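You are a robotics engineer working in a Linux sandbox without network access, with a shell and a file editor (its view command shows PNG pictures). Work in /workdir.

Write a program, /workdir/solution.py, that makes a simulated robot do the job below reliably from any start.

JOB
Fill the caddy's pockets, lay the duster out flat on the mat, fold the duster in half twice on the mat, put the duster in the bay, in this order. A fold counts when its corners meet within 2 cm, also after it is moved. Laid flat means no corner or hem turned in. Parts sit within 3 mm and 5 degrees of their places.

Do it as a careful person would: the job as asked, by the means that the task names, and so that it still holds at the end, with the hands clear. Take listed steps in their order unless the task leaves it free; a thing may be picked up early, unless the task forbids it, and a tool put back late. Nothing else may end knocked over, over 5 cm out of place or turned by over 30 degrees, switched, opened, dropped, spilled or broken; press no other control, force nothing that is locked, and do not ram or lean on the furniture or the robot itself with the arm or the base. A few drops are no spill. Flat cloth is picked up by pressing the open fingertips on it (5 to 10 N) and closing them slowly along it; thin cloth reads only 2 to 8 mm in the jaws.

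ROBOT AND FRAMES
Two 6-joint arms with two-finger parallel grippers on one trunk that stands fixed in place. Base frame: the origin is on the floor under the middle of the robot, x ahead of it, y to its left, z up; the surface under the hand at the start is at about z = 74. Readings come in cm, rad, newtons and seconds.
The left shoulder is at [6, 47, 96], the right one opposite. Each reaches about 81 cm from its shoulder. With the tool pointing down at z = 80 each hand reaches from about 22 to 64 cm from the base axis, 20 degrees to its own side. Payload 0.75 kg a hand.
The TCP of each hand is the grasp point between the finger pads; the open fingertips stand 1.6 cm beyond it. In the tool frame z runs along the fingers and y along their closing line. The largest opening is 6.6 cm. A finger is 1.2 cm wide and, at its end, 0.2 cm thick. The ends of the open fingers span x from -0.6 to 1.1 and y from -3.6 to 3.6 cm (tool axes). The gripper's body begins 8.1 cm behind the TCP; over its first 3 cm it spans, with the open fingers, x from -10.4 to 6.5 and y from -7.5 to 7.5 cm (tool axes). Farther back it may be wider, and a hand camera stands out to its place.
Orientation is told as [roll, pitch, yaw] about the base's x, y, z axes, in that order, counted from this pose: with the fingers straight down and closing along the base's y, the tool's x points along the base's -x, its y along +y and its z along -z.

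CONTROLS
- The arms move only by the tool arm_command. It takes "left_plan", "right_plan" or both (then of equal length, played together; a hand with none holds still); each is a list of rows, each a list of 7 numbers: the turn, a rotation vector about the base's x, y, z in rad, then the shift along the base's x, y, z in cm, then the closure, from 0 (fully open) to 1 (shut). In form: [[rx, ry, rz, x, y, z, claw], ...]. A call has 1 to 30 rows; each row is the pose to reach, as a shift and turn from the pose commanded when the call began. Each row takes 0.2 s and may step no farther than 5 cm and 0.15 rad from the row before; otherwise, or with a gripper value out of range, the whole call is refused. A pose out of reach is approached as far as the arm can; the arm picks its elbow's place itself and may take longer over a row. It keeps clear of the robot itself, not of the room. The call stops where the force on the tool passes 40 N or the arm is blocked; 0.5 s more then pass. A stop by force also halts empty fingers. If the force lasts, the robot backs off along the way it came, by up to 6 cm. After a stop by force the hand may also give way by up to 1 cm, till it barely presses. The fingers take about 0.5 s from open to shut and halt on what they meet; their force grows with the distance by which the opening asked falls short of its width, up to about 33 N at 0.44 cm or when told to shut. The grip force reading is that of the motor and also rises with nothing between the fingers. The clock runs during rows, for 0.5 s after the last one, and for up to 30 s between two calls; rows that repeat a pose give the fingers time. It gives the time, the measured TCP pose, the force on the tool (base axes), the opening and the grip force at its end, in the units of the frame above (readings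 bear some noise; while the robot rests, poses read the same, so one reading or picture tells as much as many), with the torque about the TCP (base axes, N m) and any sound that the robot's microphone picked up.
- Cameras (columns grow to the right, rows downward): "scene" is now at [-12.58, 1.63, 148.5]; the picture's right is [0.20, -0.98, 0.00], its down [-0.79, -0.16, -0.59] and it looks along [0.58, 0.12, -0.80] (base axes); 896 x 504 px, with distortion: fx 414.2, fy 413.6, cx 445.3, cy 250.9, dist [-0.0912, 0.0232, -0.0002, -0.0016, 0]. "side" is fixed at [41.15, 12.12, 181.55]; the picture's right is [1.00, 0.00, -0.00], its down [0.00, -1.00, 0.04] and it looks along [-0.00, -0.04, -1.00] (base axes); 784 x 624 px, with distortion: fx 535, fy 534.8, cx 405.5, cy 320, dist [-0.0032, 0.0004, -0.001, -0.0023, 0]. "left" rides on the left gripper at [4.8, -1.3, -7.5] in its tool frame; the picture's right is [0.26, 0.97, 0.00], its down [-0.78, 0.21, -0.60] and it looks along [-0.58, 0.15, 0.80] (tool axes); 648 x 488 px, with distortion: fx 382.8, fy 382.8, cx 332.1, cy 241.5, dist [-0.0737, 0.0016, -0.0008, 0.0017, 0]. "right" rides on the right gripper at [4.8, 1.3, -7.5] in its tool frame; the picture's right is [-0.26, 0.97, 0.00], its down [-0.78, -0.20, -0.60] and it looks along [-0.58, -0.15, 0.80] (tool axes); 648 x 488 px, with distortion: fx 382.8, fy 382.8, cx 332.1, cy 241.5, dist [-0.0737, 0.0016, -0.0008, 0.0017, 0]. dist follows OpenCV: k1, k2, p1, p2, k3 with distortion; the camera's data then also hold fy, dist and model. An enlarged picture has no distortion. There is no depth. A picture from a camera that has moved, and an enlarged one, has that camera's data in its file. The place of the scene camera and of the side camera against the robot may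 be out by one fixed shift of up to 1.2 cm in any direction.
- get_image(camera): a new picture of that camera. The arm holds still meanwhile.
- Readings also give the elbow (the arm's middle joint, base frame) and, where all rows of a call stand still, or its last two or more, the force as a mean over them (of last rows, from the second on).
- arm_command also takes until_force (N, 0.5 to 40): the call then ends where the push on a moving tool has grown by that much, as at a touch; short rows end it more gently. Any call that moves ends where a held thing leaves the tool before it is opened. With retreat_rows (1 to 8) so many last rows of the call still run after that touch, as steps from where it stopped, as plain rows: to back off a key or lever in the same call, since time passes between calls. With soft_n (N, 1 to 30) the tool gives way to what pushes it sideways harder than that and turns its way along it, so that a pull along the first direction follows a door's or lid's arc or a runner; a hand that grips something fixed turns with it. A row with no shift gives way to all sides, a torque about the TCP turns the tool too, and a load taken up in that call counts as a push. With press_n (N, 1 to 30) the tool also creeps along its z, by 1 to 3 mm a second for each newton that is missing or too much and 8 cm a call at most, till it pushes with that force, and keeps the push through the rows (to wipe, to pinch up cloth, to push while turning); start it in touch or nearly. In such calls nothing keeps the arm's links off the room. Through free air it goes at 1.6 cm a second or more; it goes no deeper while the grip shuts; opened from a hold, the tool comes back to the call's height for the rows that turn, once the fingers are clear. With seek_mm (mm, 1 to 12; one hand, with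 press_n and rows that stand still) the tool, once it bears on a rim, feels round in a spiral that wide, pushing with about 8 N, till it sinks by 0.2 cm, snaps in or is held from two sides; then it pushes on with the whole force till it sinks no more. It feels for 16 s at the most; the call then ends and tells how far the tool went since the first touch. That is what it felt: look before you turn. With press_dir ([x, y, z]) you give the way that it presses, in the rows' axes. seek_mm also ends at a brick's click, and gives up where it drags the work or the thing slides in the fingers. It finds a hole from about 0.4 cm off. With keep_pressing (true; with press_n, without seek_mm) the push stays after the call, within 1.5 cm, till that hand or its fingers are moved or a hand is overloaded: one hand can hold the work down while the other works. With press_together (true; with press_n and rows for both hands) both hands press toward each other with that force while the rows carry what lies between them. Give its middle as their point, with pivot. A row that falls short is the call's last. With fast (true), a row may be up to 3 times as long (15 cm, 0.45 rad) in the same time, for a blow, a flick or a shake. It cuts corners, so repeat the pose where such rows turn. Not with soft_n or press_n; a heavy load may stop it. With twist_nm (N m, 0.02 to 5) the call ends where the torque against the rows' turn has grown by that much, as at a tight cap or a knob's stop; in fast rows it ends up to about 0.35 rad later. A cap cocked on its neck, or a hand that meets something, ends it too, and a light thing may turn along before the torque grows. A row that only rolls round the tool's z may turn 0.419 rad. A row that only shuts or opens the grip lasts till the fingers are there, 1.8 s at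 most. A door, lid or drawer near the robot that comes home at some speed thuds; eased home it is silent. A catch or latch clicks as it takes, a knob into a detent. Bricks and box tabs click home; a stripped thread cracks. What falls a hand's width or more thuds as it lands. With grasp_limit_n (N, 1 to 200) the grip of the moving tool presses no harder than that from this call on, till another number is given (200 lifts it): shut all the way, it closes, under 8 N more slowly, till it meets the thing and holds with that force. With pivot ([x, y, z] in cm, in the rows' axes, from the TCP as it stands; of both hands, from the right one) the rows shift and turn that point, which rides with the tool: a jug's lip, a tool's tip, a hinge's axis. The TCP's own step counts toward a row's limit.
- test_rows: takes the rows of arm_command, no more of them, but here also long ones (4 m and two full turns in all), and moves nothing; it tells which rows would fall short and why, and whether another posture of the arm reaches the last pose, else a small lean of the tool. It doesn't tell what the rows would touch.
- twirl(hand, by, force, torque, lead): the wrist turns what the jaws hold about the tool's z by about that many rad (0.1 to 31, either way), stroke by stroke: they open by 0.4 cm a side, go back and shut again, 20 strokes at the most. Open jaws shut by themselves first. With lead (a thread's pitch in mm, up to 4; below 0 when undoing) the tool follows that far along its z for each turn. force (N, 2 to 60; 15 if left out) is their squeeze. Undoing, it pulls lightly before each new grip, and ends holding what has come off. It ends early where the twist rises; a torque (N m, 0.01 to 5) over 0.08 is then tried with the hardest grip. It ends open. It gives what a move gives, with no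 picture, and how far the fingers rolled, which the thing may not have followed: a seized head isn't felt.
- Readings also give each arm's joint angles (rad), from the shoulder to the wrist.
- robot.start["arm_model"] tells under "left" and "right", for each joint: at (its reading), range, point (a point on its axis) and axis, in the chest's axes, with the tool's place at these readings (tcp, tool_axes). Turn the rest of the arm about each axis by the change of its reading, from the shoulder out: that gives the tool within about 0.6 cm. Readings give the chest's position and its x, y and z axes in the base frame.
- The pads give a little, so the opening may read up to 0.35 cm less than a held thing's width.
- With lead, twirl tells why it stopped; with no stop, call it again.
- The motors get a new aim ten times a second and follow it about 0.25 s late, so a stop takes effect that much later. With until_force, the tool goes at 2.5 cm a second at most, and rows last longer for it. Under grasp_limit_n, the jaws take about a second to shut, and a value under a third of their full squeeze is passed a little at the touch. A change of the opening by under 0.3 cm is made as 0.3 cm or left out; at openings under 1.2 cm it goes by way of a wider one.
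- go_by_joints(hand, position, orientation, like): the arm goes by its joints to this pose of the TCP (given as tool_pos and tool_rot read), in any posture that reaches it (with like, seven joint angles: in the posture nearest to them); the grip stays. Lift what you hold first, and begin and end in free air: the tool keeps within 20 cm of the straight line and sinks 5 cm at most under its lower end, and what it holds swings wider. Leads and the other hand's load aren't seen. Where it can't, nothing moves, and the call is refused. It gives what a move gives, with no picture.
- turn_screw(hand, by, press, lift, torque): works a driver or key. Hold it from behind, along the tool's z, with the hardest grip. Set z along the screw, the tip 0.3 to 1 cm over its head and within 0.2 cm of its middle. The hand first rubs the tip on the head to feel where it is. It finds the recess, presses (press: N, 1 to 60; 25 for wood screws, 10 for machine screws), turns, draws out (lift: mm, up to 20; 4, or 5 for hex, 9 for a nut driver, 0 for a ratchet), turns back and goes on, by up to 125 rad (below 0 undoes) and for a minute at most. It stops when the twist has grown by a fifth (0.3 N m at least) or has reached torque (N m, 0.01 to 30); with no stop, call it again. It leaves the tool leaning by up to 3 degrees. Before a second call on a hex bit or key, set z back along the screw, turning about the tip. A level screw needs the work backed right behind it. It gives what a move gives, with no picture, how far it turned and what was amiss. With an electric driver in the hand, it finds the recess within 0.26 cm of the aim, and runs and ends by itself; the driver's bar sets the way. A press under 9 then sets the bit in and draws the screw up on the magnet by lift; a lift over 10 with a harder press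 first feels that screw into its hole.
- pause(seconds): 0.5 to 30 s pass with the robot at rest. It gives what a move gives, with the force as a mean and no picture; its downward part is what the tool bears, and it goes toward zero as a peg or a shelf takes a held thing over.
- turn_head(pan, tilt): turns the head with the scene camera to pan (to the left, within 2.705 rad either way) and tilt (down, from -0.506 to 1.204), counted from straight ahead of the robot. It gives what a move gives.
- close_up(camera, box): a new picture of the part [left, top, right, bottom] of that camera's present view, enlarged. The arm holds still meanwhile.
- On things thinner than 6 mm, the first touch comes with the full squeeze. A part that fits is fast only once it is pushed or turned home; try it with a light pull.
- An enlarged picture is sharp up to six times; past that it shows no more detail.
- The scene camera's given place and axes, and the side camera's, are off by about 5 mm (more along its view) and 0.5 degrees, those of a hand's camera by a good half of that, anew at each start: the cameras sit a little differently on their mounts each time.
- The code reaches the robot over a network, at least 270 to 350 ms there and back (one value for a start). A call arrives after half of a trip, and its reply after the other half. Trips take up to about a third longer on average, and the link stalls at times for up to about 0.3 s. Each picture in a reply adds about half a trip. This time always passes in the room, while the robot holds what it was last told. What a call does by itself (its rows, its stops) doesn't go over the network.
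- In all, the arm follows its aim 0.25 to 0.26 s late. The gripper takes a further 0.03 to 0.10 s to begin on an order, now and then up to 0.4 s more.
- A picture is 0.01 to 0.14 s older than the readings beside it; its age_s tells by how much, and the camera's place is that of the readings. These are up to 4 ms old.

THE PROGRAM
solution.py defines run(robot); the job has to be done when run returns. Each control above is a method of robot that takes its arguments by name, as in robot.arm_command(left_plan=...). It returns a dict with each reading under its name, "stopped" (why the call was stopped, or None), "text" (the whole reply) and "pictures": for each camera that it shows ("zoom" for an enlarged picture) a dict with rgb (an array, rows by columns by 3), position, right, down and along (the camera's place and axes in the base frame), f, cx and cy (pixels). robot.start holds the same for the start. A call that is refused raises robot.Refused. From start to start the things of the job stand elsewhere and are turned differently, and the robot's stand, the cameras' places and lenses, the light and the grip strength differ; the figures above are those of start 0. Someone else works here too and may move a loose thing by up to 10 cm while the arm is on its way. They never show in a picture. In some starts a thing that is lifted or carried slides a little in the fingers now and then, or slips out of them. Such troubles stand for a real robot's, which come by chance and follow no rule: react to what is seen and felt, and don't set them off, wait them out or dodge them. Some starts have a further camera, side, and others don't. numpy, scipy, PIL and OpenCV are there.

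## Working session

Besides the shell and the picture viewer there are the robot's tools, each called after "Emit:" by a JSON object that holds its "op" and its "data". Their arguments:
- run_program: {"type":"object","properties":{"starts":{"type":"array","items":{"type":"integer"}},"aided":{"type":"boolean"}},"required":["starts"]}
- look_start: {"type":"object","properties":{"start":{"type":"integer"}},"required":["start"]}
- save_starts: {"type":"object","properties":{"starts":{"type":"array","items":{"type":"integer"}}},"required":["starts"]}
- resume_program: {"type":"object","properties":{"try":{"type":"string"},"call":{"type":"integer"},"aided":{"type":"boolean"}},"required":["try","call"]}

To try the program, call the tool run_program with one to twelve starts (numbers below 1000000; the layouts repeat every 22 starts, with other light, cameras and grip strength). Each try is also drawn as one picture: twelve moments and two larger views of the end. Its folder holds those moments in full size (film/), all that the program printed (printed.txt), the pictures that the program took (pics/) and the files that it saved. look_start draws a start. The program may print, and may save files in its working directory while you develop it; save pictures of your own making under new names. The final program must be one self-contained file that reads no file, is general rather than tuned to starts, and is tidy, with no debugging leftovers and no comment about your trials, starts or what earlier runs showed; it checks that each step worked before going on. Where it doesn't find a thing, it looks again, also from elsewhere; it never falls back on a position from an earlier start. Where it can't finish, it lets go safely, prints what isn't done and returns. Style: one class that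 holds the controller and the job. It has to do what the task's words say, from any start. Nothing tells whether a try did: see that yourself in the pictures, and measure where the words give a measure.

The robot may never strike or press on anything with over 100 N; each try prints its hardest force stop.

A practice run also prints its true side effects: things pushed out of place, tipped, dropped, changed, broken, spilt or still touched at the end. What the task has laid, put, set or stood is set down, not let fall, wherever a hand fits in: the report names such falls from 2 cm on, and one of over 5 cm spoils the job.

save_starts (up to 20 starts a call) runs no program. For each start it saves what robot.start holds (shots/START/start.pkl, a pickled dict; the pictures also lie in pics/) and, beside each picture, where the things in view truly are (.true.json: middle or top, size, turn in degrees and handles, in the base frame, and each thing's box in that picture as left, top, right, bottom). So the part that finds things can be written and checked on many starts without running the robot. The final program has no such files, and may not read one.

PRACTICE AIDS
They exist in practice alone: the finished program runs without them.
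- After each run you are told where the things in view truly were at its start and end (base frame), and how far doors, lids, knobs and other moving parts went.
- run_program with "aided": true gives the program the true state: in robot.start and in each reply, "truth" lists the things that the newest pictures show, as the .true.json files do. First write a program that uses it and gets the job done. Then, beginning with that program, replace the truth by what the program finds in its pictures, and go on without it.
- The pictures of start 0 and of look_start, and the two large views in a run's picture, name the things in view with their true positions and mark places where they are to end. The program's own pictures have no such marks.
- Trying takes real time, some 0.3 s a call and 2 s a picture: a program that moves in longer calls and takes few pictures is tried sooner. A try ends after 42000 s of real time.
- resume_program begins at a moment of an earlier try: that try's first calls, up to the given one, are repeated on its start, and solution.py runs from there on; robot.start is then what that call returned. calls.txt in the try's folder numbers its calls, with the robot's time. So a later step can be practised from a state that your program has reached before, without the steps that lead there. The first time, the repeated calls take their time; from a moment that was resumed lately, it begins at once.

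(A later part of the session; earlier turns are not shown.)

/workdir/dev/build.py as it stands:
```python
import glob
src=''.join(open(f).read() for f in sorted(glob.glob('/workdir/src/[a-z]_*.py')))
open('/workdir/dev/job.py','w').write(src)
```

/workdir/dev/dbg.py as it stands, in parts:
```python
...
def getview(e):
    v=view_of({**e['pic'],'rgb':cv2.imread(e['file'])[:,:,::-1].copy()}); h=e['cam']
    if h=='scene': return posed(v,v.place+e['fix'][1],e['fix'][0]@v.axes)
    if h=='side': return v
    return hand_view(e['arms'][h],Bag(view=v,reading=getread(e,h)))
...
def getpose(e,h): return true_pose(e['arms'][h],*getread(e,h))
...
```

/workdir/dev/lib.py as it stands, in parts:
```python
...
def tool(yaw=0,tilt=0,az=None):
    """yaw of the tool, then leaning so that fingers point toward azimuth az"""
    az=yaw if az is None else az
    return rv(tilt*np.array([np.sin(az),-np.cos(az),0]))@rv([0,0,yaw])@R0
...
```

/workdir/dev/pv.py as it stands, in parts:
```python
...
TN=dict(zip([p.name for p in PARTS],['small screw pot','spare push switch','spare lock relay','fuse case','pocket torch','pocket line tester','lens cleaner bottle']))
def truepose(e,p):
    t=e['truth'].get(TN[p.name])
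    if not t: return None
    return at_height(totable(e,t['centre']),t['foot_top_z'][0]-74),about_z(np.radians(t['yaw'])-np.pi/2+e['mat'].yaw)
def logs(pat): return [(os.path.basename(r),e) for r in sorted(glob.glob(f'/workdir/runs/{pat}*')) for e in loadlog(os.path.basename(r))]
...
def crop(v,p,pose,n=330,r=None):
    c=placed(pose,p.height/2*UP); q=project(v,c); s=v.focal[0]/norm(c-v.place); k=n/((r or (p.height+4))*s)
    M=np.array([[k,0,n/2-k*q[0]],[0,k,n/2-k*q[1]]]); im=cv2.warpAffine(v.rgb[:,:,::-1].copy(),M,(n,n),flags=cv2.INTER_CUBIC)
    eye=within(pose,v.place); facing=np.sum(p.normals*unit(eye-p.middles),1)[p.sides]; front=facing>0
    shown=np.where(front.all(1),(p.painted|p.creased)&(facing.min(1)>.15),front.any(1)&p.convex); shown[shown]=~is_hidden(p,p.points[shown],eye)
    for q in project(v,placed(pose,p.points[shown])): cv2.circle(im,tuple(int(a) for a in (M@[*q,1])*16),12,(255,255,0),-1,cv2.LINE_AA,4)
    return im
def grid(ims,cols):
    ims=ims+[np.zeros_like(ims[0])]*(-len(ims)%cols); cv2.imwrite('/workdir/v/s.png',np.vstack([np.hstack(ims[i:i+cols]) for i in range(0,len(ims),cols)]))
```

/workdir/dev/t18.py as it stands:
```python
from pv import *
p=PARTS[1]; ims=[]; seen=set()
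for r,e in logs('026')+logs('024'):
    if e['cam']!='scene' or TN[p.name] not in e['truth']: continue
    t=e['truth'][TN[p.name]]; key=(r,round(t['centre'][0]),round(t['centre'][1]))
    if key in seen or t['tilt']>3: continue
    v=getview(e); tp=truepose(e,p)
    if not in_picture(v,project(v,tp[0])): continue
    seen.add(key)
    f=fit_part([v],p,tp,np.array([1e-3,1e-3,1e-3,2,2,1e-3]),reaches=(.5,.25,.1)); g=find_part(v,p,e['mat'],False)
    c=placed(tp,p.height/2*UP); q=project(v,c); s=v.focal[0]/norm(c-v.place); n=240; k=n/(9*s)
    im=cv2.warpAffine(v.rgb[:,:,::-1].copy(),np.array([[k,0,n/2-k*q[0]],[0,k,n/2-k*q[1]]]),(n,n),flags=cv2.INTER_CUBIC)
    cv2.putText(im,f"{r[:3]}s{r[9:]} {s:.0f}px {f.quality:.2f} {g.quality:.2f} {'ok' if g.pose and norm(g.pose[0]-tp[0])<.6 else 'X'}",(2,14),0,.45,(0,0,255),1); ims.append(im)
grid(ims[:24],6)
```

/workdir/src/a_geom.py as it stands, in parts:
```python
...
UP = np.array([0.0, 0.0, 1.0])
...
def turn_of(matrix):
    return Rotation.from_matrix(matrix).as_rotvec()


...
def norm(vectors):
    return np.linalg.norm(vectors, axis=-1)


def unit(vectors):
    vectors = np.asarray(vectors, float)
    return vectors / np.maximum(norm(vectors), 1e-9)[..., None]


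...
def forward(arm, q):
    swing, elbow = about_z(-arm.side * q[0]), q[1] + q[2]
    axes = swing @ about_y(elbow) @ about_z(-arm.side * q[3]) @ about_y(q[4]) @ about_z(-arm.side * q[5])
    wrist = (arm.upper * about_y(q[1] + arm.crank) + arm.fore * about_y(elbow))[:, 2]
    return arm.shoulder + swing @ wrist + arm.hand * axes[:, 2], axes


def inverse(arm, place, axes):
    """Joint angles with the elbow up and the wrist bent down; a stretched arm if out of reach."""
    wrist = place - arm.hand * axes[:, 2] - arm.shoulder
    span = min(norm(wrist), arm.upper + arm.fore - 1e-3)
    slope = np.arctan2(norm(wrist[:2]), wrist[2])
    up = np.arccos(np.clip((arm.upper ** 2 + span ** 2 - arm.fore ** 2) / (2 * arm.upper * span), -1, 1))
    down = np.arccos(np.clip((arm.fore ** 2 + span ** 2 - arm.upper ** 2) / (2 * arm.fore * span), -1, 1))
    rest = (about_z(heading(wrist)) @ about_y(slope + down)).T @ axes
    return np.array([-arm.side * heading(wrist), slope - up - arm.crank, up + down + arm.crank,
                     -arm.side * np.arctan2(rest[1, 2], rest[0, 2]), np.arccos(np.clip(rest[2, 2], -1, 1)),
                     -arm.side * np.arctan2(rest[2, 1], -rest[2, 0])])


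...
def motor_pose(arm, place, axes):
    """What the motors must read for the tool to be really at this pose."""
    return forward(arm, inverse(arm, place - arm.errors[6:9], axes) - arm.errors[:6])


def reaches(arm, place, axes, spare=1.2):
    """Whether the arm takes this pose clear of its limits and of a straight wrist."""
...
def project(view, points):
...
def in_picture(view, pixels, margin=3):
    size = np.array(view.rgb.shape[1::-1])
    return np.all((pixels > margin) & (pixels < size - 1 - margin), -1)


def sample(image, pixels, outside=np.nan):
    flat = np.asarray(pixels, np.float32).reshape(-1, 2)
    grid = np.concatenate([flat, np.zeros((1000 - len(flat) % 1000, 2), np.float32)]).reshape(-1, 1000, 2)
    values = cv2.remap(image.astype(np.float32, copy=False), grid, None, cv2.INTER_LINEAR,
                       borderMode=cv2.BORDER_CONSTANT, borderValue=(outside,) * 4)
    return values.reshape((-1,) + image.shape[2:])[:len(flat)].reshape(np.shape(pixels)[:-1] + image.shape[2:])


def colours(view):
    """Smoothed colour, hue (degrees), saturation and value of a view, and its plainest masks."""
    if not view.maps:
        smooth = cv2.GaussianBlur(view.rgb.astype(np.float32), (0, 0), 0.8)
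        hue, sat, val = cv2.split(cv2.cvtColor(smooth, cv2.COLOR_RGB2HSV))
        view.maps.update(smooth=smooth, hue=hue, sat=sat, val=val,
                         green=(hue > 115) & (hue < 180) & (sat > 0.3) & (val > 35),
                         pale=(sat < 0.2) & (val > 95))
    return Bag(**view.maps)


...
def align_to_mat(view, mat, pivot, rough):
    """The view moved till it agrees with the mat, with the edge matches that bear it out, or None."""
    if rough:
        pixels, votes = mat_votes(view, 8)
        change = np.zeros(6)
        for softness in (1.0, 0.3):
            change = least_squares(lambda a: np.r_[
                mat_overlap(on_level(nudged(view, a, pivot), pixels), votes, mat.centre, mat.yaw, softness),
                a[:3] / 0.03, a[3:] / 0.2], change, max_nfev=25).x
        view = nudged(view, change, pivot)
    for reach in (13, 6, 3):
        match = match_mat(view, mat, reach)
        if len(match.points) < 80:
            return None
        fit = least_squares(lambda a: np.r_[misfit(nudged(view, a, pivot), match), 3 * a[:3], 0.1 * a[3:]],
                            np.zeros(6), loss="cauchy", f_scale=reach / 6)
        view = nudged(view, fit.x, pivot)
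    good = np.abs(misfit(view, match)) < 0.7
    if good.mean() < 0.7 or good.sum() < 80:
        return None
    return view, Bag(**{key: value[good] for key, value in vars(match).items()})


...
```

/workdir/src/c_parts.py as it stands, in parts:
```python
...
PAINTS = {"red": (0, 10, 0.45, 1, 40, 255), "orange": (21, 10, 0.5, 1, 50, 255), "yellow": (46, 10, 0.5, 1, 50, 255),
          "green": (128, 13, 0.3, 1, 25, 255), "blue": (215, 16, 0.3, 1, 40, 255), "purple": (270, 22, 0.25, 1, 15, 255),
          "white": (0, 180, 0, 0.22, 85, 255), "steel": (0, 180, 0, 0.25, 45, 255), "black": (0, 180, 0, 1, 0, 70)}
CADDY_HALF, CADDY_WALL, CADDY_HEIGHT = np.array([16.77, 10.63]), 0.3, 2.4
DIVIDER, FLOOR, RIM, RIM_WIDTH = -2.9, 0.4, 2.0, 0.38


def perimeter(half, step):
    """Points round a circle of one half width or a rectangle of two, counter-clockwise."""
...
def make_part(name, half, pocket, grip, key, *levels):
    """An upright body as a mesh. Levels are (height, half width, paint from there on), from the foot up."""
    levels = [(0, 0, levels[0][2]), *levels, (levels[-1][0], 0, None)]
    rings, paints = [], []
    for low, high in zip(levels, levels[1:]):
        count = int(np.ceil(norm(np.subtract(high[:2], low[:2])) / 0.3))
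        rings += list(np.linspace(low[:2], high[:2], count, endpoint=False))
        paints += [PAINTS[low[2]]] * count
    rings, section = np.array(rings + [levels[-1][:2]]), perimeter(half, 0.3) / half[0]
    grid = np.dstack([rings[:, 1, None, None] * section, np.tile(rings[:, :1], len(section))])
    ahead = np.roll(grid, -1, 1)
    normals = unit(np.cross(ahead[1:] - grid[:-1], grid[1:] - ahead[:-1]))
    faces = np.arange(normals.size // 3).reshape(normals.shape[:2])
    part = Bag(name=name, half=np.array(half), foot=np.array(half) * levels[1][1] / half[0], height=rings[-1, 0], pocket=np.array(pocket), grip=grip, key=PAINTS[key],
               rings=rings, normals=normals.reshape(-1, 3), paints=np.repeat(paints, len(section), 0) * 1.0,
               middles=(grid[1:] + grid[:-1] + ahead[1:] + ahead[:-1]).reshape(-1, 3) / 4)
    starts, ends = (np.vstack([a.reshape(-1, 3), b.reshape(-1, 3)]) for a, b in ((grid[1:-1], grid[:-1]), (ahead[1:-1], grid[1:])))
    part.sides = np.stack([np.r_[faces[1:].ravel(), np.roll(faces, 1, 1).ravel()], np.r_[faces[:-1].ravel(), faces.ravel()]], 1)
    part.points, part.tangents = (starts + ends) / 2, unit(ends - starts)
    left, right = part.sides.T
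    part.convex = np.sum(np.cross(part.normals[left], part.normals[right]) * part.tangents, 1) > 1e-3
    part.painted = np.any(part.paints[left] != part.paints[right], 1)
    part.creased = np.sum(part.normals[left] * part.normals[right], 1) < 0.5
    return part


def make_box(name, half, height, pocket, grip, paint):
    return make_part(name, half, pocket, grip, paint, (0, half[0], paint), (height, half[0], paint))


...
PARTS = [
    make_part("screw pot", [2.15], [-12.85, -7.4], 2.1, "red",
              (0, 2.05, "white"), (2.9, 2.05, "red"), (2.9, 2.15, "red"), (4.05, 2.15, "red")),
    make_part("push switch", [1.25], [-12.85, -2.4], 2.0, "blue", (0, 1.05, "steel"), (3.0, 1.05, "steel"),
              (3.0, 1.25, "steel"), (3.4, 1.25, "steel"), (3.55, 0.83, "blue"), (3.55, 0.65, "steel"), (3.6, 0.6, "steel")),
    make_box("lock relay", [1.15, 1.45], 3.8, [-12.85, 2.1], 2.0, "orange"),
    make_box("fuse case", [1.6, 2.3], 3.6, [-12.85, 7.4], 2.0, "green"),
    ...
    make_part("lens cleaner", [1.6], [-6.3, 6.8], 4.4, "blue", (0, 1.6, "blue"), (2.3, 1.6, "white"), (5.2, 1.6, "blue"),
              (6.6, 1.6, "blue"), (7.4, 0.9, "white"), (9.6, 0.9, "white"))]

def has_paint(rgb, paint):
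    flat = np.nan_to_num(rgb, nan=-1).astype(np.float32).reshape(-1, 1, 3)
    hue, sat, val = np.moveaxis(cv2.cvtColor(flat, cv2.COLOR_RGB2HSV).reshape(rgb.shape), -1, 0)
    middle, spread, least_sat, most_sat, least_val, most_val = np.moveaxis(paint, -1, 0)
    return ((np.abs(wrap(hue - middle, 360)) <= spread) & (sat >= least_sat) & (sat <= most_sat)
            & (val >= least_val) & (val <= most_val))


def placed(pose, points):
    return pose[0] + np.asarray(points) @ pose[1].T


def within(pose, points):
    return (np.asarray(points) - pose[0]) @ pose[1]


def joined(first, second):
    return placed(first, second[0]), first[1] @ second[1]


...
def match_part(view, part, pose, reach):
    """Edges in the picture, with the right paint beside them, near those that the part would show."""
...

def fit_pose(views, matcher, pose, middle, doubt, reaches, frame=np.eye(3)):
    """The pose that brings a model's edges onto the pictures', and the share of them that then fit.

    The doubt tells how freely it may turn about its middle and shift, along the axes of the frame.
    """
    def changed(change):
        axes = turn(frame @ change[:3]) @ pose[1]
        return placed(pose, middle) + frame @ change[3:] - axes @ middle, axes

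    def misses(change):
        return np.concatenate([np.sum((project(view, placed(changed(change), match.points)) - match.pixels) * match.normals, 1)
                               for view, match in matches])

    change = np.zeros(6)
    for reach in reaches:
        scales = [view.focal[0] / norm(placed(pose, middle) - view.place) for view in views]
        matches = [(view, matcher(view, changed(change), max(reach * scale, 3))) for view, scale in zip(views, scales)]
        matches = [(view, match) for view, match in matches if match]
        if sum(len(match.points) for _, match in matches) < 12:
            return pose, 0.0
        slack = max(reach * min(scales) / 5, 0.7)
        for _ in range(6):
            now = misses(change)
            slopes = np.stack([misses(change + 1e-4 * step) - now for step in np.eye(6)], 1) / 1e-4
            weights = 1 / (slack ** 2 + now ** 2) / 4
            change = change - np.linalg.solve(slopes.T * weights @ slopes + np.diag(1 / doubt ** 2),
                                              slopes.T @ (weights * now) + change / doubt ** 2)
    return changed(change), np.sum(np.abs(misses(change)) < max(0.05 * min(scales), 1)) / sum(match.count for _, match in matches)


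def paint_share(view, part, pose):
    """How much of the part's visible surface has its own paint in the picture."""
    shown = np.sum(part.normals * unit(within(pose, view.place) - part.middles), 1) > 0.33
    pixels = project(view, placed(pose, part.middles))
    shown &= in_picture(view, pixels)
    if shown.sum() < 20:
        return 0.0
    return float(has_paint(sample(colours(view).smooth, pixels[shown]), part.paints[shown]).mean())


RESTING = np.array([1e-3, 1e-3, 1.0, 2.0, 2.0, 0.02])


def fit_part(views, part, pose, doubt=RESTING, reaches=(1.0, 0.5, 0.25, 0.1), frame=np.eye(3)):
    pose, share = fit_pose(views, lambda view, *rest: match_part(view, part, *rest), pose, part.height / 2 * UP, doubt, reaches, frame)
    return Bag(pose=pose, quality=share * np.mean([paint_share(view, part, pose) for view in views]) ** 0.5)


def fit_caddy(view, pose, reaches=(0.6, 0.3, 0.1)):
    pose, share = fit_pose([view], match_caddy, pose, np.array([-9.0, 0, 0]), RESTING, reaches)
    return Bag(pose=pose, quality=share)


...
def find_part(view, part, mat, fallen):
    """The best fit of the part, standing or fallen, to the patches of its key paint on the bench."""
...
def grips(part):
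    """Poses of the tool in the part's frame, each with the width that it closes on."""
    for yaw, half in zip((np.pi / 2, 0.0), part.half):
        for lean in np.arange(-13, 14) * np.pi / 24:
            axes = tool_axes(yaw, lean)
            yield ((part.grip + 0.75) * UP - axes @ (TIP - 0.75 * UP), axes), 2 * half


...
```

View /workdir/v/s.png

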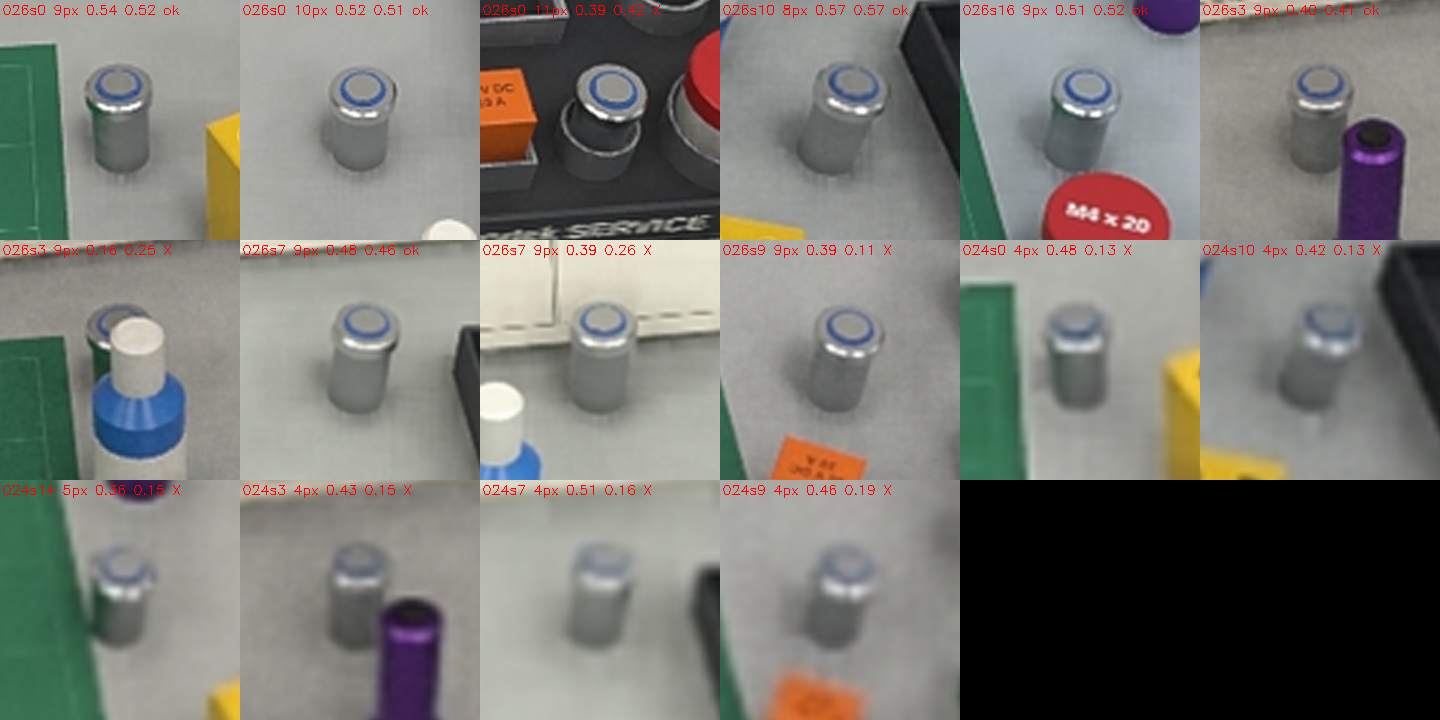

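```bash
cd /workdir; python3 - <<'E'
import re
def sub(f,a,b):
    s=open(f).read(); assert a in s,(f,a); open(f,'w').write(s.replace(a,b,1))
A,C='src/a_geom.py','src/c_parts.py'
sub(A,'''        smooth = cv2.GaussianBlur(view.rgb.astype(np.float32), (0, 0), 0.8)
''','''        smooth = cv2.GaussianBlur(view.rgb.astype(np.float32), (0, 0), 0.8)
        sparse = smooth[::6, ::6].reshape(-1, 3)
        greys = sparse[(np.ptp(sparse, axis=1) < 0.2 * sparse.max(1)) & (sparse.max(1) > 70)]
        if len(greys) > 200:
            smooth /= np.median(greys / greys.mean(1, keepdims=True), 0)
''')
sub(A,'"""Smoothed colour, hue','"""Smoothed, white-balanced colour, hue')
sub(A,'def inverse(arm, place, axes):','def inverse(arm, place, axes, spare=1e-3):')
sub(A,'arm.upper + arm.fore - 1e-3)','arm.upper + arm.fore - spare)')
sub(A,'''    """What the motors must read for the tool to be really at this pose."""
    return forward(arm, inverse(arm, place - arm.errors[6:9], axes) - arm.errors[:6])''','''    """What the motors must read for the tool to be really at this pose, or as near as the arm reaches."""
    q = inverse(arm, place - arm.errors[6:9], axes, 0.9) - arm.errors[:6]
    return forward(arm, np.clip(q, arm.limits[:, 0] + 0.03, arm.limits[:, 1] - 0.03))''')
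sub(C,'''"white": (0, 180''','''"ring": (220, 20, 0.14, 1, 40, 255), "white": (0, 180''')
sub(C,'''[-12.85, -2.4], 2.0, "blue"''','''[-12.85, -2.4], 2.0, "ring"''')
sub(C,'''(3.55, 0.83, "blue")''','''(3.55, 0.83, "ring")''')
sub(C,'''    part = Bag(name=name, half=np.array(half), foot=np.array(half) * levels[1][1] / half[0], height=rings[-1, 0], pocket=np.array(pocket), grip=grip, key=PAINTS[key],
               rings=rings, normals''','''    half = np.array(half)
    part = Bag(name=name, half=half, foot=half * levels[1][1] / half[0], height=rings[-1, 0], pocket=np.array(pocket),
               grip=grip, widths=2 * half * rings[rings[:, 0] > grip, 1].max() / half[0], key=PAINTS[key],
               rings=rings, normals''')
sub(C,'''    for yaw, half in zip((np.pi / 2, 0.0), part.half):''','''    for yaw, width in zip((np.pi / 2, 0.0), part.widths):''')
sub(C,'''axes), 2 * half''','''axes), width''')
s=open(C).read()
a,b=s.index('def paint_share'),s.index('def fit_caddy')
s=s[:a]+'''def paint_share(view, part, pose):
    """How much of the part's visible surface has its own paint in the picture, the key paint above all."""
    shown = np.sum(part.normals * unit(within(pose, view.place) - part.middles), 1) > 0.33
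    pixels = project(view, placed(pose, part.middles))
    shown &= in_picture(view, pixels)
    if shown.sum() < 20:
        return 0.0
    right = has_paint(sample(colours(view).smooth, pixels[shown]), part.paints[shown])
    keyed = right[np.all(part.paints[shown] == part.key, 1)]
    return float(right.mean() * (min(0.1 + 2 * keyed.mean(), 1) if len(keyed) else 0.7))


def fit_part(views, part, pose, reaches=(1.0, 0.5, 0.25, 0.1), free=RESTING, frame=np.eye(3)):
    if len(part.half) == 1:
        free = free * np.r_[np.abs(pose[1][:, 2] @ frame) < 0.9, 1, 1, 1]
    pose, share = fit_pose(views, lambda view, *rest: match_part(view, part, *rest), pose, part.height / 2 * UP,
                           reaches, free, frame)
    return Bag(pose=pose, quality=share * np.mean([paint_share(view, part, pose) for view in views]) ** 0.5)


'''+s[b:]
s=s.replace('''np.array([-9.0, 0, 0]), RESTING, reaches)''','''np.array([-9.0, 0, 0]), reaches, RESTING, np.eye(3))''')
s=s.replace('''def fit_pose(views, matcher, pose, middle, doubt, reaches, frame=np.eye(3)):''','''def fit_pose(views, matcher, pose, middle, reaches, free, frame):''')
s=s.replace('''    The doubt tells how freely it may turn about its middle and shift, along the axes of the frame.
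    """
''','''    It may turn about its middle and shift along those axes of the frame that are marked as free.
    """
''')
s=s.replace('''    change = np.zeros(6)
    for reach in reaches:
        scales''','''    change, doubt = np.zeros(6), np.maximum(free * np.repeat([0.5, 2.0], 3), 1e-6)
    for reach in reaches:
        scales''')
s=s.replace('''DIVIDER, FLOOR, RIM, RIM_WIDTH = -2.9, 0.4, 2.0, 0.38
''','''DIVIDER, FLOOR, RIM, RIM_WIDTH = -2.9, 0.4, 2.0, 0.38
# The turns and shifts that are open to a thing on a level top, to one in the jaws, and to one that has slid in them.
RESTING, GRIPPED, SLID = np.array([[0, 0, 1, 1, 1, 0], [0, 0, 0, 1, 1, 0], [0, 1, 0, 1, 1, 1]])
''')
open(C,'w').write(s)
E
python3 dev/build.py; cd dev; sed -i 's/np.array(\[1e-3,1e-3,1e-3,2,2,1e-3\]),reaches/reaches/' t18.py; cat > t19.py <<'E'
from pv import *
from collections import defaultdict
st=defaultdict(list); last=None
for r,e in logs('026'):
    if (e['tag'] or '').startswith('put') and 'held' in e and e['held'] and r!='026_start3':
        name=e['tag'][4:]; p=[q for q in PARTS if q.name==name][0]; v=getview(e); tool=getpose(e,e['hand'])
        first=last!=(r,name,e['n']//25); 
        if not last or last[:2]!=(r,name) or e['n']-last[2]>14: held=e['held']
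        last=(r,name,e['n'])
        pose=joined(tool,held); fr=np.stack([np.cross(tool[1][:,1],pose[1][:,2]),tool[1][:,1],pose[1][:,2]],1)
        a,b=(fit_part([v],p,pose,(.5,.25,.1),f,fr) for f in (GRIPPED,SLID))
        st[name].append([a.quality,*((a.pose[0]-pose[0])@fr)[:2],b.quality,*((b.pose[0]-pose[0])@fr),np.degrees(turn_of(b.pose[1]@pose[1].T)@fr)[1],e['truth'][TN[name]]['tilt']])
for k,a in st.items():
    a=np.array(a); print(k,len(a)); print(a if 'switch' in k else np.array([a.min(0),np.median(a,0),a.max(0)]))
E
python3 t19.py; cat > t20.py <<'E'
from pv import *
p=PARTS[1]; seen=set()
for r,e in logs('026'):
    if e['cam']!='scene' or TN[p.name] not in e['truth']: continue
    t=e['truth'][TN[p.name]]; key=(r,round(t['centre'][0]),round(t['centre'][1]))
    if key in seen or t['tilt']>3: continue
    v=getview(e); tp=truepose(e,p); seen.add(key)
    f=fit_part([v],p,tp,reaches=(.5,.25,.1)); g=find_part(v,p,e['mat'],False); h=find_part(v,p,e['mat'],True)
    print(r,f'{f.quality:.2f} {g.quality:.2f} {h.quality:.2f}',g.pose and g.pose[0]-tp[0])
E
python3 t20.py
```

```text
screw pot 10
[[ 0.39 -0.13 -0.14  0.64 -0.09 -0.14 -0.14 -0.49  0.  ]
 [ 0.66  0.01 -0.05  0.7   0.01 -0.03 -0.01 -0.18  1.  ]
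 [ 0.73  0.1   0.12  0.74  0.05  0.11  0.29  1.21  1.  ]]
lock relay 10
[[ 0.39  0.   -0.09  0.47  0.   -0.08 -0.05 -1.4   1.  ]
 [ 0.77  0.04  0.03  0.83  0.1   0.03  0.03 -0.89  1.  ]
 [ 0.87  0.2   0.13  0.96  0.26  0.12  0.18 -0.57  1.  ]]
fuse case 10
[[ 0.44 -0.21 -0.06  0.52 -0.29 -0.06 -0.09 -4.1   0.  ]
 [ 0.6   0.06  0.09  0.64  0.07  0.09  0.01 -0.24  1.  ]
 [ 0.76  0.3   0.19  0.82  0.35  0.2   0.16  0.81  4.  ]]
line tester 26
[[ 0.52 -0.09 -0.1   0.6  -0.21 -0.09 -0.08 -0.27  0.  ]
 [ 0.78 -0.01  0.02  0.77 -0.    0.02 -0.    0.29  1.5 ]
 [ 0.92  0.13  0.17  0.91  0.11  0.16  0.19  2.19  4.  ]]
push switch 12
[[ 0.3   0.07 -0.14  0.37 -0.08 -0.16 -0.02  6.44  1.  ]
 [ 0.27  0.04 -0.16  0.33 -0.09 -0.18 -0.01  6.02  4.  ]
 [ 0.3   0.16 -0.16  0.4  -0.07 -0.18  0.02  7.24  2.  ]
 [ 0.23  0.08 -0.16  0.34 -0.07 -0.18  0.    6.03  2.  ]
 [ 0.28  0.22 -0.    0.32  0.03  0.05  0.23  0.55  2.  ]
 [ 0.25  0.32 -0.01  0.16 -0.5   0.15  0.53  8.86  3.  ]
 [ 0.3   0.29 -0.02  0.33  0.07 -0.    0.19  1.83  3.  ]
 [ 0.33  0.27 -0.01  0.34 -0.05  0.08  0.35  1.28  4.  ]
 [ 0.34  0.32 -0.14  0.38 -0.15 -0.08  0.4   3.61  2.  ]
 [ 0.4   0.36 -0.16  0.32 -0.47 -0.11  0.45 10.6   4.  ]
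 [ 0.35  0.14 -0.09  0.45 -0.13 -0.02  0.29  1.51  1.  ]
 [ 0.42  0.15 -0.04  0.38 -0.31  0.02  0.44  2.7   2.  ]]
lens cleaner 6
[[ 0.25 -0.31 -0.11  0.55 -0.46 -0.12 -0.23  0.2   0.  ]
 [ 0.58 -0.07 -0.06  0.64 -0.1  -0.07 -0.13  0.97  1.  ]
 [ 0.62  0.08  0.1   0.75  0.08  0.13  0.27  1.27  2.  ]]
026_start0 0.65 0.62 0.38 [ 0.03  0.   -0.  ]
026_start0 0.67 0.63 0.38 [ 0.02 -0.04  0.  ]
026_start0 0.56 0.52 0.37 [ 0.38 -0.29 -0.4 ]
026_start10 0.66 0.67 0.40 [ 0.03  0.04 -0.  ]
026_start16 0.58 0.58 0.34 [ 0.05  0.04 -0.  ]
026_start3 0.56 0.55 0.46 [ 0.07  0.04 -0.  ]
026_start3 0.17 0.33 0.36 [ 12.6  -13.31  -0.  ]
026_start7 0.64 0.62 0.52 [ 0.03 -0.05 -0.  ]
026_start7 0.55 0.56 0.41 [ 0.08 -0.03  0.  ]
026_start9 0.59 0.58 0.30 [ 0.02 -0.04 -0.  ]
```

```bash
cd /workdir/dev; cat > t21.py <<'E'
from pv import *
p=PARTS[1]; ims=[]
for run,ns in (('026_start0',(121,)),('026_start10',(65,72,79)),('026_start9',(47,)),('026_start0',(167,))):
  L=[e for r,e in logs(run) if 'switch' in (e['tag'] or '') and e['cam']=='right']
  k=[e['n'] for e in L].index(ns[0])
  for e in L[k:k+2]:
    v=getview(e); tool=getpose(e,'right')
    if e['tag'].startswith('pick'): f=fit_part([v],p,truepose(e,p)); pose=f.pose
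    else:
        pose=joined(tool,e['held']); fr=np.stack([np.cross(tool[1][:,1],pose[1][:,2]),tool[1][:,1],pose[1][:,2]],1); f=fit_part([v],p,pose,(.5,.25,.1),GRIPPED,fr)
    im=crop(v,p,f.pose,400,5.5); cv2.putText(im,f"{run[4:]} {e['n']} {f.quality:.2f} o{e['read']['right_opening']} t{e['truth'][TN[p.name]]['tilt']}",(2,14),0,.5,(0,0,255),1); ims.append(im)
grid(ims,4)
E
python3 t21.py
```

```text
(no output)
```

View /workdir/v/s.png

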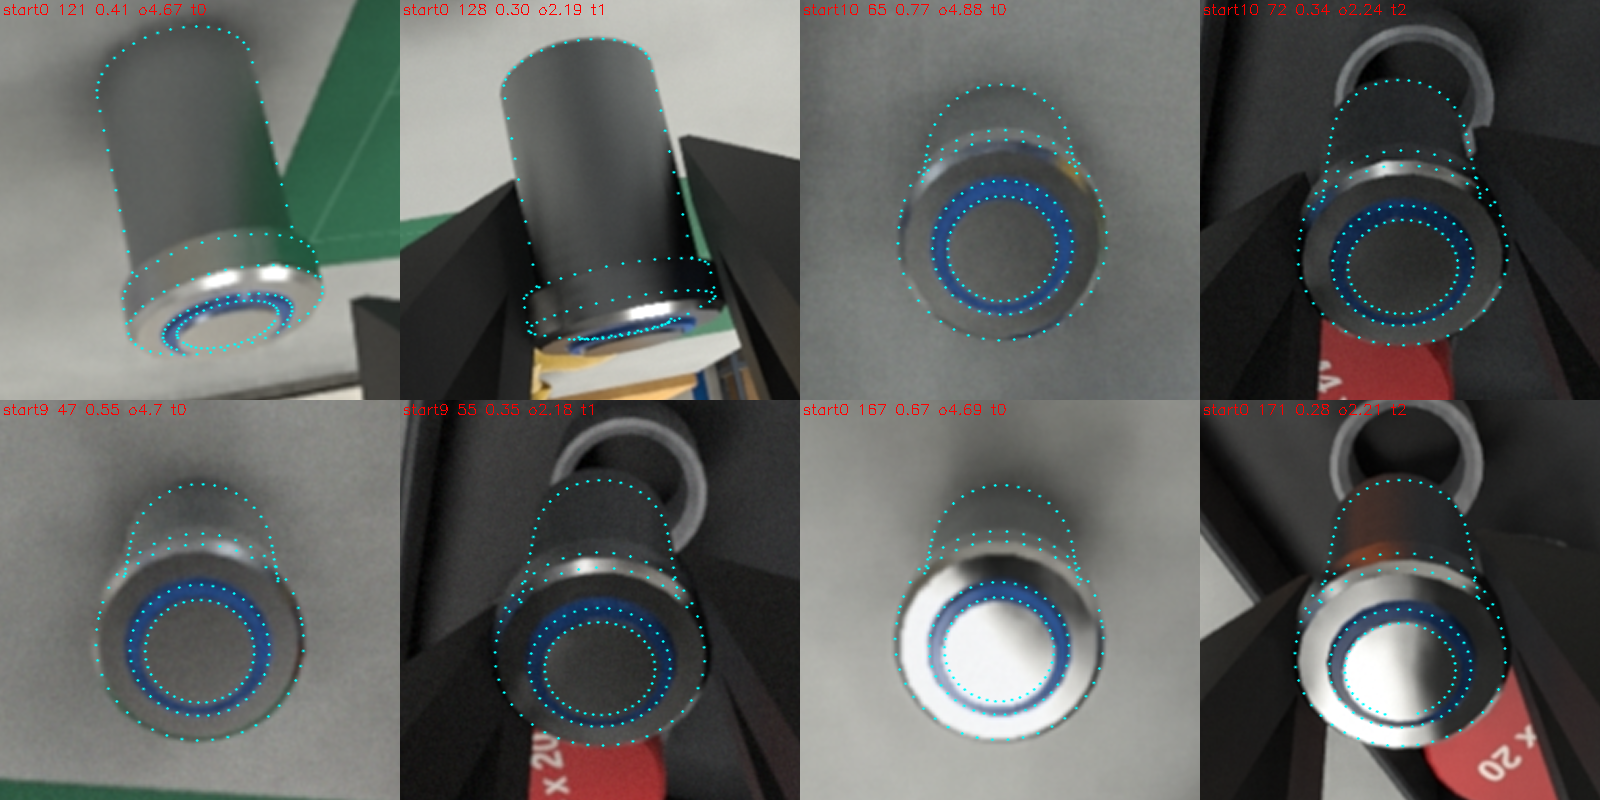

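```bash
cd /workdir; sed -i 's/"steel": (0, 180, 0, 0.25, 45, 255)/"steel": (0, 180, 0, 0.35, 8, 255)/' src/c_parts.py; python3 dev/build.py; cd dev; cat > t22.py <<'E'
from pv import *
def data(name):
    p=[q for q in PARTS if q.name==name][0]; out=[]; cnt={}
    for r,e in logs('026'):
        if name in (e['tag'] or '') and e['cam']=='right' and e['truth'].get(TN[name],{}).get('tilt',9)<5:
            k=(r,e['tag'][:3]); cnt[k]=cnt.get(k,0)+1
            if cnt[k]>3: continue
            v=getview(e); tool=getpose(e,'right')
            if e['tag'].startswith('pick'):
                tp=truepose(e,p)
                if project(v,placed(tp,p.height/2*UP))[1]>60: out.append((v,fit_part([v],p,tp).pose,RESTING,np.eye(3)))
            elif e.get('held'):
                pose=joined(tool,e['held']); out.append((v,pose,SLID,np.stack([np.cross(tool[1][:,1],pose[1][:,2]),tool[1][:,1],pose[1][:,2]],1)))
    return out
def opt(name,mk,x,steps):
    D=data(name); x=np.array(x,float)
    def sc(x):
        p=mk(x); return np.mean([fit_part([v],p,pose,(.3,.1),f,fr).quality for v,pose,f,fr in D])
    best=sc(x); print(name,len(D),best)
    for st in steps:
        for i in range(len(x)):
            for d in (st,-st):
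                while True:
                    y=x.copy(); y[i]+=d; s=sc(y)
                    if s>best+.002: x,best=y,s
                    else: break
    print(x,best)
if sys.argv[1]=='s':
  opt('push switch',lambda a:make_part("push switch",[a[2]],[0,0],2.0,"ring",(0,a[0],"steel"),(a[1],a[0],"steel"),(a[1],a[2],"steel"),(3.4,a[2],"steel"),(3.4,a[3],"ring"),(a[4],a[3],"ring"),(a[4],a[5],"steel"),(a[6],a[5],"steel")),[1.05,3.0,1.25,.85,3.52,.64,3.62],(.04,.02))
else:
  opt('lens cleaner',lambda a:make_part("lens cleaner",[a[0]],[0,0],4.4,"blue",(0,a[0],"blue"),(a[1],a[0],"white"),(a[2],a[0],"blue"),(a[3],a[0],"blue"),(a[4],a[5],"white"),(a[6],a[5],"white")),[1.6,2.3,5.2,6.6,7.4,.9,9.6],(.1,.04))
E
timeout 550 python3 t22.py s & timeout 550 python3 t22.py b; wait
```

```text
lens cleaner 18 0.5499496831679216
[1.6  2.3  5.24 6.5  7.4  0.9  9.4 ] 0.5738537491933823
push switch 17 0.6375702816447442
[1.03 3.   1.29 0.85 3.56 0.64 3.66] 0.6935648543732872
```

```bash
cd /workdir; python3 - <<'E'
def sub(f,a,b):
    s=open(f).read(); assert a in s,(f,a); open(f,'w').write(s.replace(a,b,1))
C='src/c_parts.py'
s=open(C).read(); a=s.index('    make_part("push switch"'); b=s.index('    make_box("lock relay"')
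s=s[:a]+'''    make_part("push switch", [1.27], [-12.85, -2.4], 2.0, "ring",
              (0, 1.04, "steel"), (3.0, 1.04, "steel"), (3.0, 1.27, "steel"), (3.4, 1.27, "steel"),
              (3.4, 0.85, "ring"), (3.55, 0.85, "ring"), (3.55, 0.64, "steel"), (3.64, 0.64, "steel")),
'''+s[b:]
s=s.replace('(6.6, 1.6, "blue"), (7.4, 0.9, "white"), (9.6, 0.9, "white")','(6.55, 1.6, "blue"), (7.4, 0.9, "white"), (9.5, 0.9, "white")')
open(C,'w').write(s)
E
python3 dev/build.py; cd dev; python3 t19.py | grep -A13 switch; python3 t20.py; python3 - <<'E'
from pv import *
e=logs('026_start10')[0][1]
for p in PARTS: print({k:v for k,v in e['truth'][TN[p.name]].items() if k in('name','size','foot_top_z')})
ims=[]
for r,e in logs('026_start9'):
    if 'lens' in (e['tag'] or '') and len(ims)<4 and e['n']>130:
        v=getview(e); p=PARTS[6]
        if e['tag'].startswith('pick'): f=fit_part([v],p,truepose(e,p))
        else:
            tool=getpose(e,'right'); pose=joined(tool,e['held']); f=fit_part([v],p,pose,(.5,.25,.1),SLID,np.stack([np.cross(tool[1][:,1],pose[1][:,2]),tool[1][:,1],pose[1][:,2]],1))
        im=crop(v,p,f.pose,400,12); cv2.putText(im,f"{e['n']} {f.quality:.2f}",(2,14),0,.5,(0,0,255),1); ims.append(im)
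grid(ims,4)
E
```

```text
push switch 12
[[ 0.14  0.07 -0.1   0.56 -0.3  -0.09  0.16  3.27  1.  ]
 [ 0.14  0.05 -0.13  0.52 -0.28 -0.12  0.15  2.2   4.  ]
 [ 0.12  0.26 -0.11  0.12 -0.03 -0.13 -0.01  7.68  2.  ]
 [ 0.13  0.12 -0.12  0.11 -0.06 -0.13 -0.04  7.84  2.  ]
 [ 0.54  0.21  0.02  0.65  0.03  0.05  0.21  1.    2.  ]
 [ 0.52  0.29  0.02  0.61  0.04  0.07  0.25  1.58  3.  ]
 [ 0.47  0.25 -0.02  0.57  0.08  0.01  0.22  0.66  3.  ]
 [ 0.54  0.23  0.01  0.67  0.03  0.08  0.28  0.51  4.  ]
 [ 0.77  0.3  -0.14  0.79  0.25 -0.14  0.04  0.53  2.  ]
 [ 0.74  0.34 -0.16  0.58 -0.45 -0.11  0.41  9.42  4.  ]
 [ 0.58  0.12 -0.07  0.76 -0.13 -0.03  0.25  1.71  1.  ]
 [ 0.56  0.09 -0.04  0.81 -0.17  0.01  0.3   1.24  2.  ]]
lens cleaner 6
026_start0 0.70 0.70 0.64 [ 0.09 -0.    0.  ]
026_start0 0.71 0.68 0.31 [ 0.05 -0.04 -0.  ]
026_start0 0.60 0.62 0.38 [ 0.37 -0.28 -0.4 ]
026_start10 0.69 0.69 0.47 [ 0.1 -0.   0. ]
026_start16 0.67 0.62 0.32 [0.14 0.   0.  ]
026_start3 0.63 0.63 0.54 [0.15 0.03 0.  ]
026_start3 0.19 0.36 0.48 [ 12.72 -13.34  -0.  ]
026_start7 0.66 0.63 0.53 [ 0.14 -0.08  0.  ]
026_start7 0.56 0.56 0.51 [ 0.2  -0.04  0.  ]
026_start9 0.65 0.64 0.35 [ 0.09 -0.08  0.  ]
{'name': 'small screw pot', 'size': [4.3, 4.3, 4.1], 'foot_top_z': [74.0, 78.1]}
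{'name': 'spare push switch', 'size': [2.5, 2.5, 3.6], 'foot_top_z': [74.0, 77.6]}
{'name': 'spare lock relay', 'size': [2.9, 2.3, 3.8], 'foot_top_z': [74.0, 77.8]}
{'name': 'fuse case', 'size': [4.6, 3.2, 3.6], 'foot_top_z': [74.0, 77.6]}
{'name': 'pocket torch', 'size': [2.7, 2.7, 7.6], 'foot_top_z': [74.0, 81.6]}
{'name': 'pocket line tester', 'size': [4.2, 2.6, 6.8], 'foot_top_z': [74.0, 80.8]}
{'name': 'lens cleaner bottle', 'size': [3.2, 3.2, 9.6], 'foot_top_z': [74.0, 83.6]}
```

View /workdir/v/s.png

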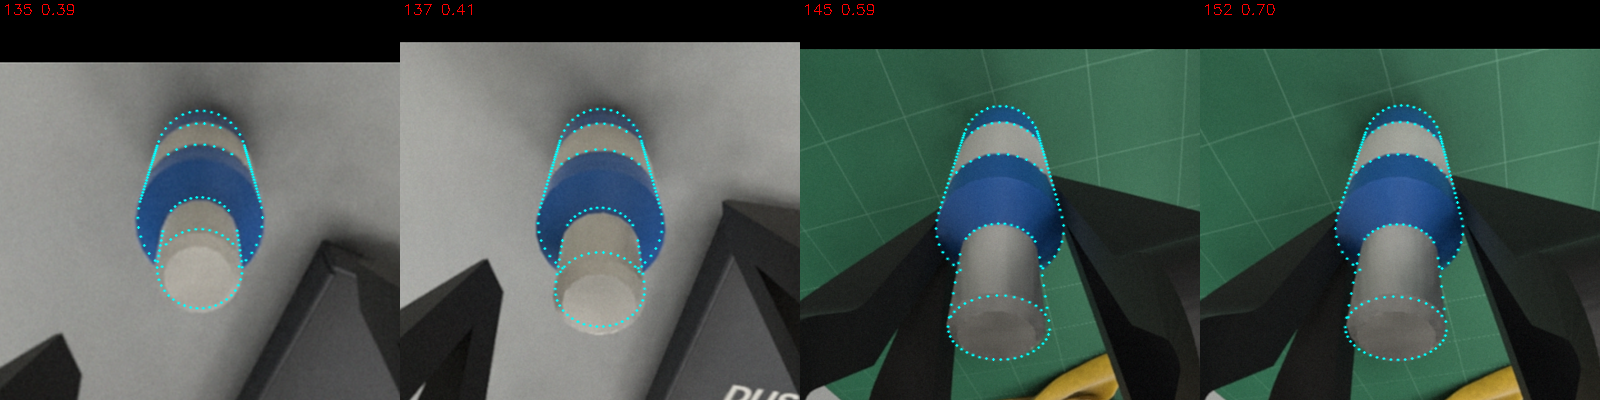

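```bash
cd /workdir; python3 - <<'E'
C='src/c_parts.py'
s=open(C).read(); a=s.index('    make_part("push switch"'); b=s.index('    make_box("lock relay"')
s=s[:a]+'''    make_part("push switch", [1.25], [-12.85, -2.4], 2.0, "ring",
              (0, 1.04, "steel"), (3.0, 1.04, "steel"), (3.0, 1.25, "steel"), (3.36, 1.25, "steel"),
              (3.36, 0.85, "ring"), (3.5, 0.85, "ring"), (3.5, 0.64, "steel"), (3.6, 0.64, "steel")),
'''+s[b:]
s=s.replace('(9.5, 0.9, "white")','(9.6, 0.9, "white")').replace('(4.05, 2.15, "red")','(4.08, 2.15, "red")')
s=s.replace('[0, 0, 0, 1, 1, 0], [0, 1','[0, 0, 0, 1, 1, 1], [0, 1')
open(C,'w').write(s)
E
python3 dev/build.py; cd dev; cat > t23.py <<'E'
from pv import *
from collections import defaultdict
st=defaultdict(list)
for r,e in logs('026'):
    if (e['tag'] or '').startswith('put') and e.get('held') and r!='026_start3':
        name=e['tag'][4:]; p=[q for q in PARTS if q.name==name][0]; v=getview(e); tool=getpose(e,e['hand']); c=e['caddy']; c=(np.r_[c[0][:2],74],c[1])
        pk=placed(c,[*p.pocket,RIM])
        if norm((tool[0]-pk)[:2])>2: continue
        row=[]
        for free in ([0,0,1,1,1,0],[0,0,1,1,1,1],[1,1,1,1,1,1]):
            f,q=fit_pose([v],match_caddy,c,np.array([*p.pocket,RIM]),(.6,.3,.1),np.array(free),np.eye(3)); row+=[q,*(placed(f,[*p.pocket,RIM])-pk)]
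        row+=list(np.degrees(turn_of(f[1]@c[1].T)))
        st[r[4:],name].append(row)
for k,a in st.items():
    print(k[0],k[1][:9].ljust(9),np.array(a)[0]); 
    if k[0]=='start9': print(' '*16,np.array(a)[1])
E
python3 t23.py; python3 t19.py | grep -A12 switch
```

```text
start0 screw pot [ 0.4  -0.01  0.02  0.    0.39 -0.04  0.02  0.02  0.42 -0.02  0.01  0.07 -0.1   0.22 -0.25]
start0 lock rela [ 0.41  0.07 -0.03  0.    0.43  0.03 -0.04  0.1   0.44  0.02 -0.04  0.13 -0.48  0.14 -0.1 ]
start0 fuse case [ 0.39  0.07  0.1   0.    0.4   0.08  0.11  0.06  0.42  0.07  0.1   0.13  0.53 -0.21 -0.1 ]
start0 push swit [ 0.55  0.1   0.07  0.    0.55  0.1   0.09  0.05  0.55  0.1   0.09  0.05  0.32 -0.31  0.01]
start0 line test [ 0.2   0.05 -0.04 -0.    0.2   0.04 -0.04 -0.02  0.2   0.06 -0.05  0.08 -0.7  -0.21  0.19]
start0 lens clea [ 0.49  0.07 -0.05  0.    0.51  0.08 -0.06  0.03  0.51  0.08 -0.06  0.06 -0.8  -0.13  0.09]
start10 screw pot [ 0.45 -0.04 -0.13  0.    0.44 -0.05 -0.13  0.04  0.45 -0.05 -0.13  0.05  0.29  0.26 -0.07]
start10 push swit [ 0.38 -0.02 -0.09 -0.    0.38 -0.02 -0.09 -0.    0.4  -0.03 -0.09 -0.02  0.73  0.06 -0.1 ]
start10 lock rela [ 0.37 -0.   -0.07 -0.    0.39 -0.   -0.07 -0.02  0.4  -0.01 -0.07 -0.02  0.46 -0.17  0.03]
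start10 fuse case [ 0.34 -0.   -0.06 -0.    0.35  0.   -0.07 -0.03  0.36 -0.   -0.07 -0.01  0.32 -0.08  0.05]
start16 screw pot [ 0.45  0.08 -0.16  0.    0.52  0.04 -0.15  0.13  0.51  0.05 -0.14  0.18 -0.23  0.48 -0.21]
start16 lock rela [ 0.45  0.09 -0.1  -0.    0.43  0.1  -0.1  -0.03  0.43  0.1  -0.09 -0.02 -0.24  0.11 -0.08]
start7 screw pot [ 0.32  0.12  0.06  0.    0.33  0.11  0.05  0.02  0.37  0.1   0.04  0.08  0.01  0.3  -0.51]
start7 lock rela [ 0.41  0.19  0.09  0.    0.41  0.18  0.09  0.01  0.42  0.18  0.08  0.01  0.26  0.05 -0.28]
start7 fuse case [ 0.36  0.29  0.02  0.    0.37  0.29  0.03  0.03  0.4   0.28  0.04  0.05  0.39 -0.67 -0.15]
start9 screw pot [ 0.24  0.56  0.09  0.    0.24  0.59  0.12  0.21  0.19  0.47 -0.09 -0.11 -8.07 -7.18  1.33]
                 [ 0.11  0.52 -0.04  0.    0.16  0.44 -0.07 -0.5   0.2   0.59  0.01  0.08 -6.1   3.81  0.68]
start9 push swit [ 0.2   0.51  0.11  0.    0.26  0.54  0.14  0.18  0.21  0.25 -0.03 -0.83 -1.7  -9.09  0.82]
                 [ 0.19  0.51  0.1   0.    0.36  0.55  0.14  0.24  0.23  0.19 -0.04 -0.86 -1.77 -9.05  0.79]
start9 lock rela [ 0.31  0.61 -0.04  0.    0.38  0.64  0.    0.22  0.45  0.62  0.02  0.18  0.39 -1.22 -0.47]
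                 [ 0.31  0.6  -0.08  0.    0.31  0.61 -0.07  0.07  0.19  0.21  0.02  0.64  2.95 -2.65  1.32]
start9 fuse case [ 0.48  0.28 -0.12  0.    0.58  0.21 -0.14  0.17  0.59  0.21 -0.14  0.17 -0.54  0.15 -0.34]
                 [ 0.51  0.25 -0.14  0.    0.62  0.24 -0.16  0.12  0.62  0.24 -0.16  0.14 -0.35  0.3  -0.28]
push switch 12
[[ 0.27 -0.29 -0.09  0.53 -0.39 -0.09  0.18  5.46  1.  ]
 [ 0.13 -0.1  -0.15  0.11 -0.14 -0.13 -0.02  7.55  4.  ]
 [ 0.13 -0.09 -0.14  0.13 -0.1  -0.13  0.03  7.58  2.  ]
 [ 0.12 -0.2  -0.13  0.11 -0.25 -0.12  0.14  3.76  2.  ]
 [ 0.59  0.12  0.04  0.62  0.02  0.04  0.23  1.57  2.  ]
 [ 0.58  0.14  0.08  0.59  0.04  0.05  0.23  2.4   3.  ]
 [ 0.57  0.12  0.02  0.58  0.08  0.01  0.22  1.2   3.  ]
 [ 0.61  0.11  0.05  0.61  0.01  0.07  0.31  1.03  4.  ]
 [ 0.73  0.28 -0.13  0.71  0.22 -0.13  0.11  1.02  2.  ]
 [ 0.74  0.32 -0.15  0.62 -0.41 -0.12  0.36  9.82  4.  ]
 [ 0.7  -0.05 -0.02  0.75 -0.16 -0.02  0.33  1.82  1.  ]
 [ 0.72 -0.15  0.02  0.73 -0.18  0.01  0.36  1.55  2.  ]]
```

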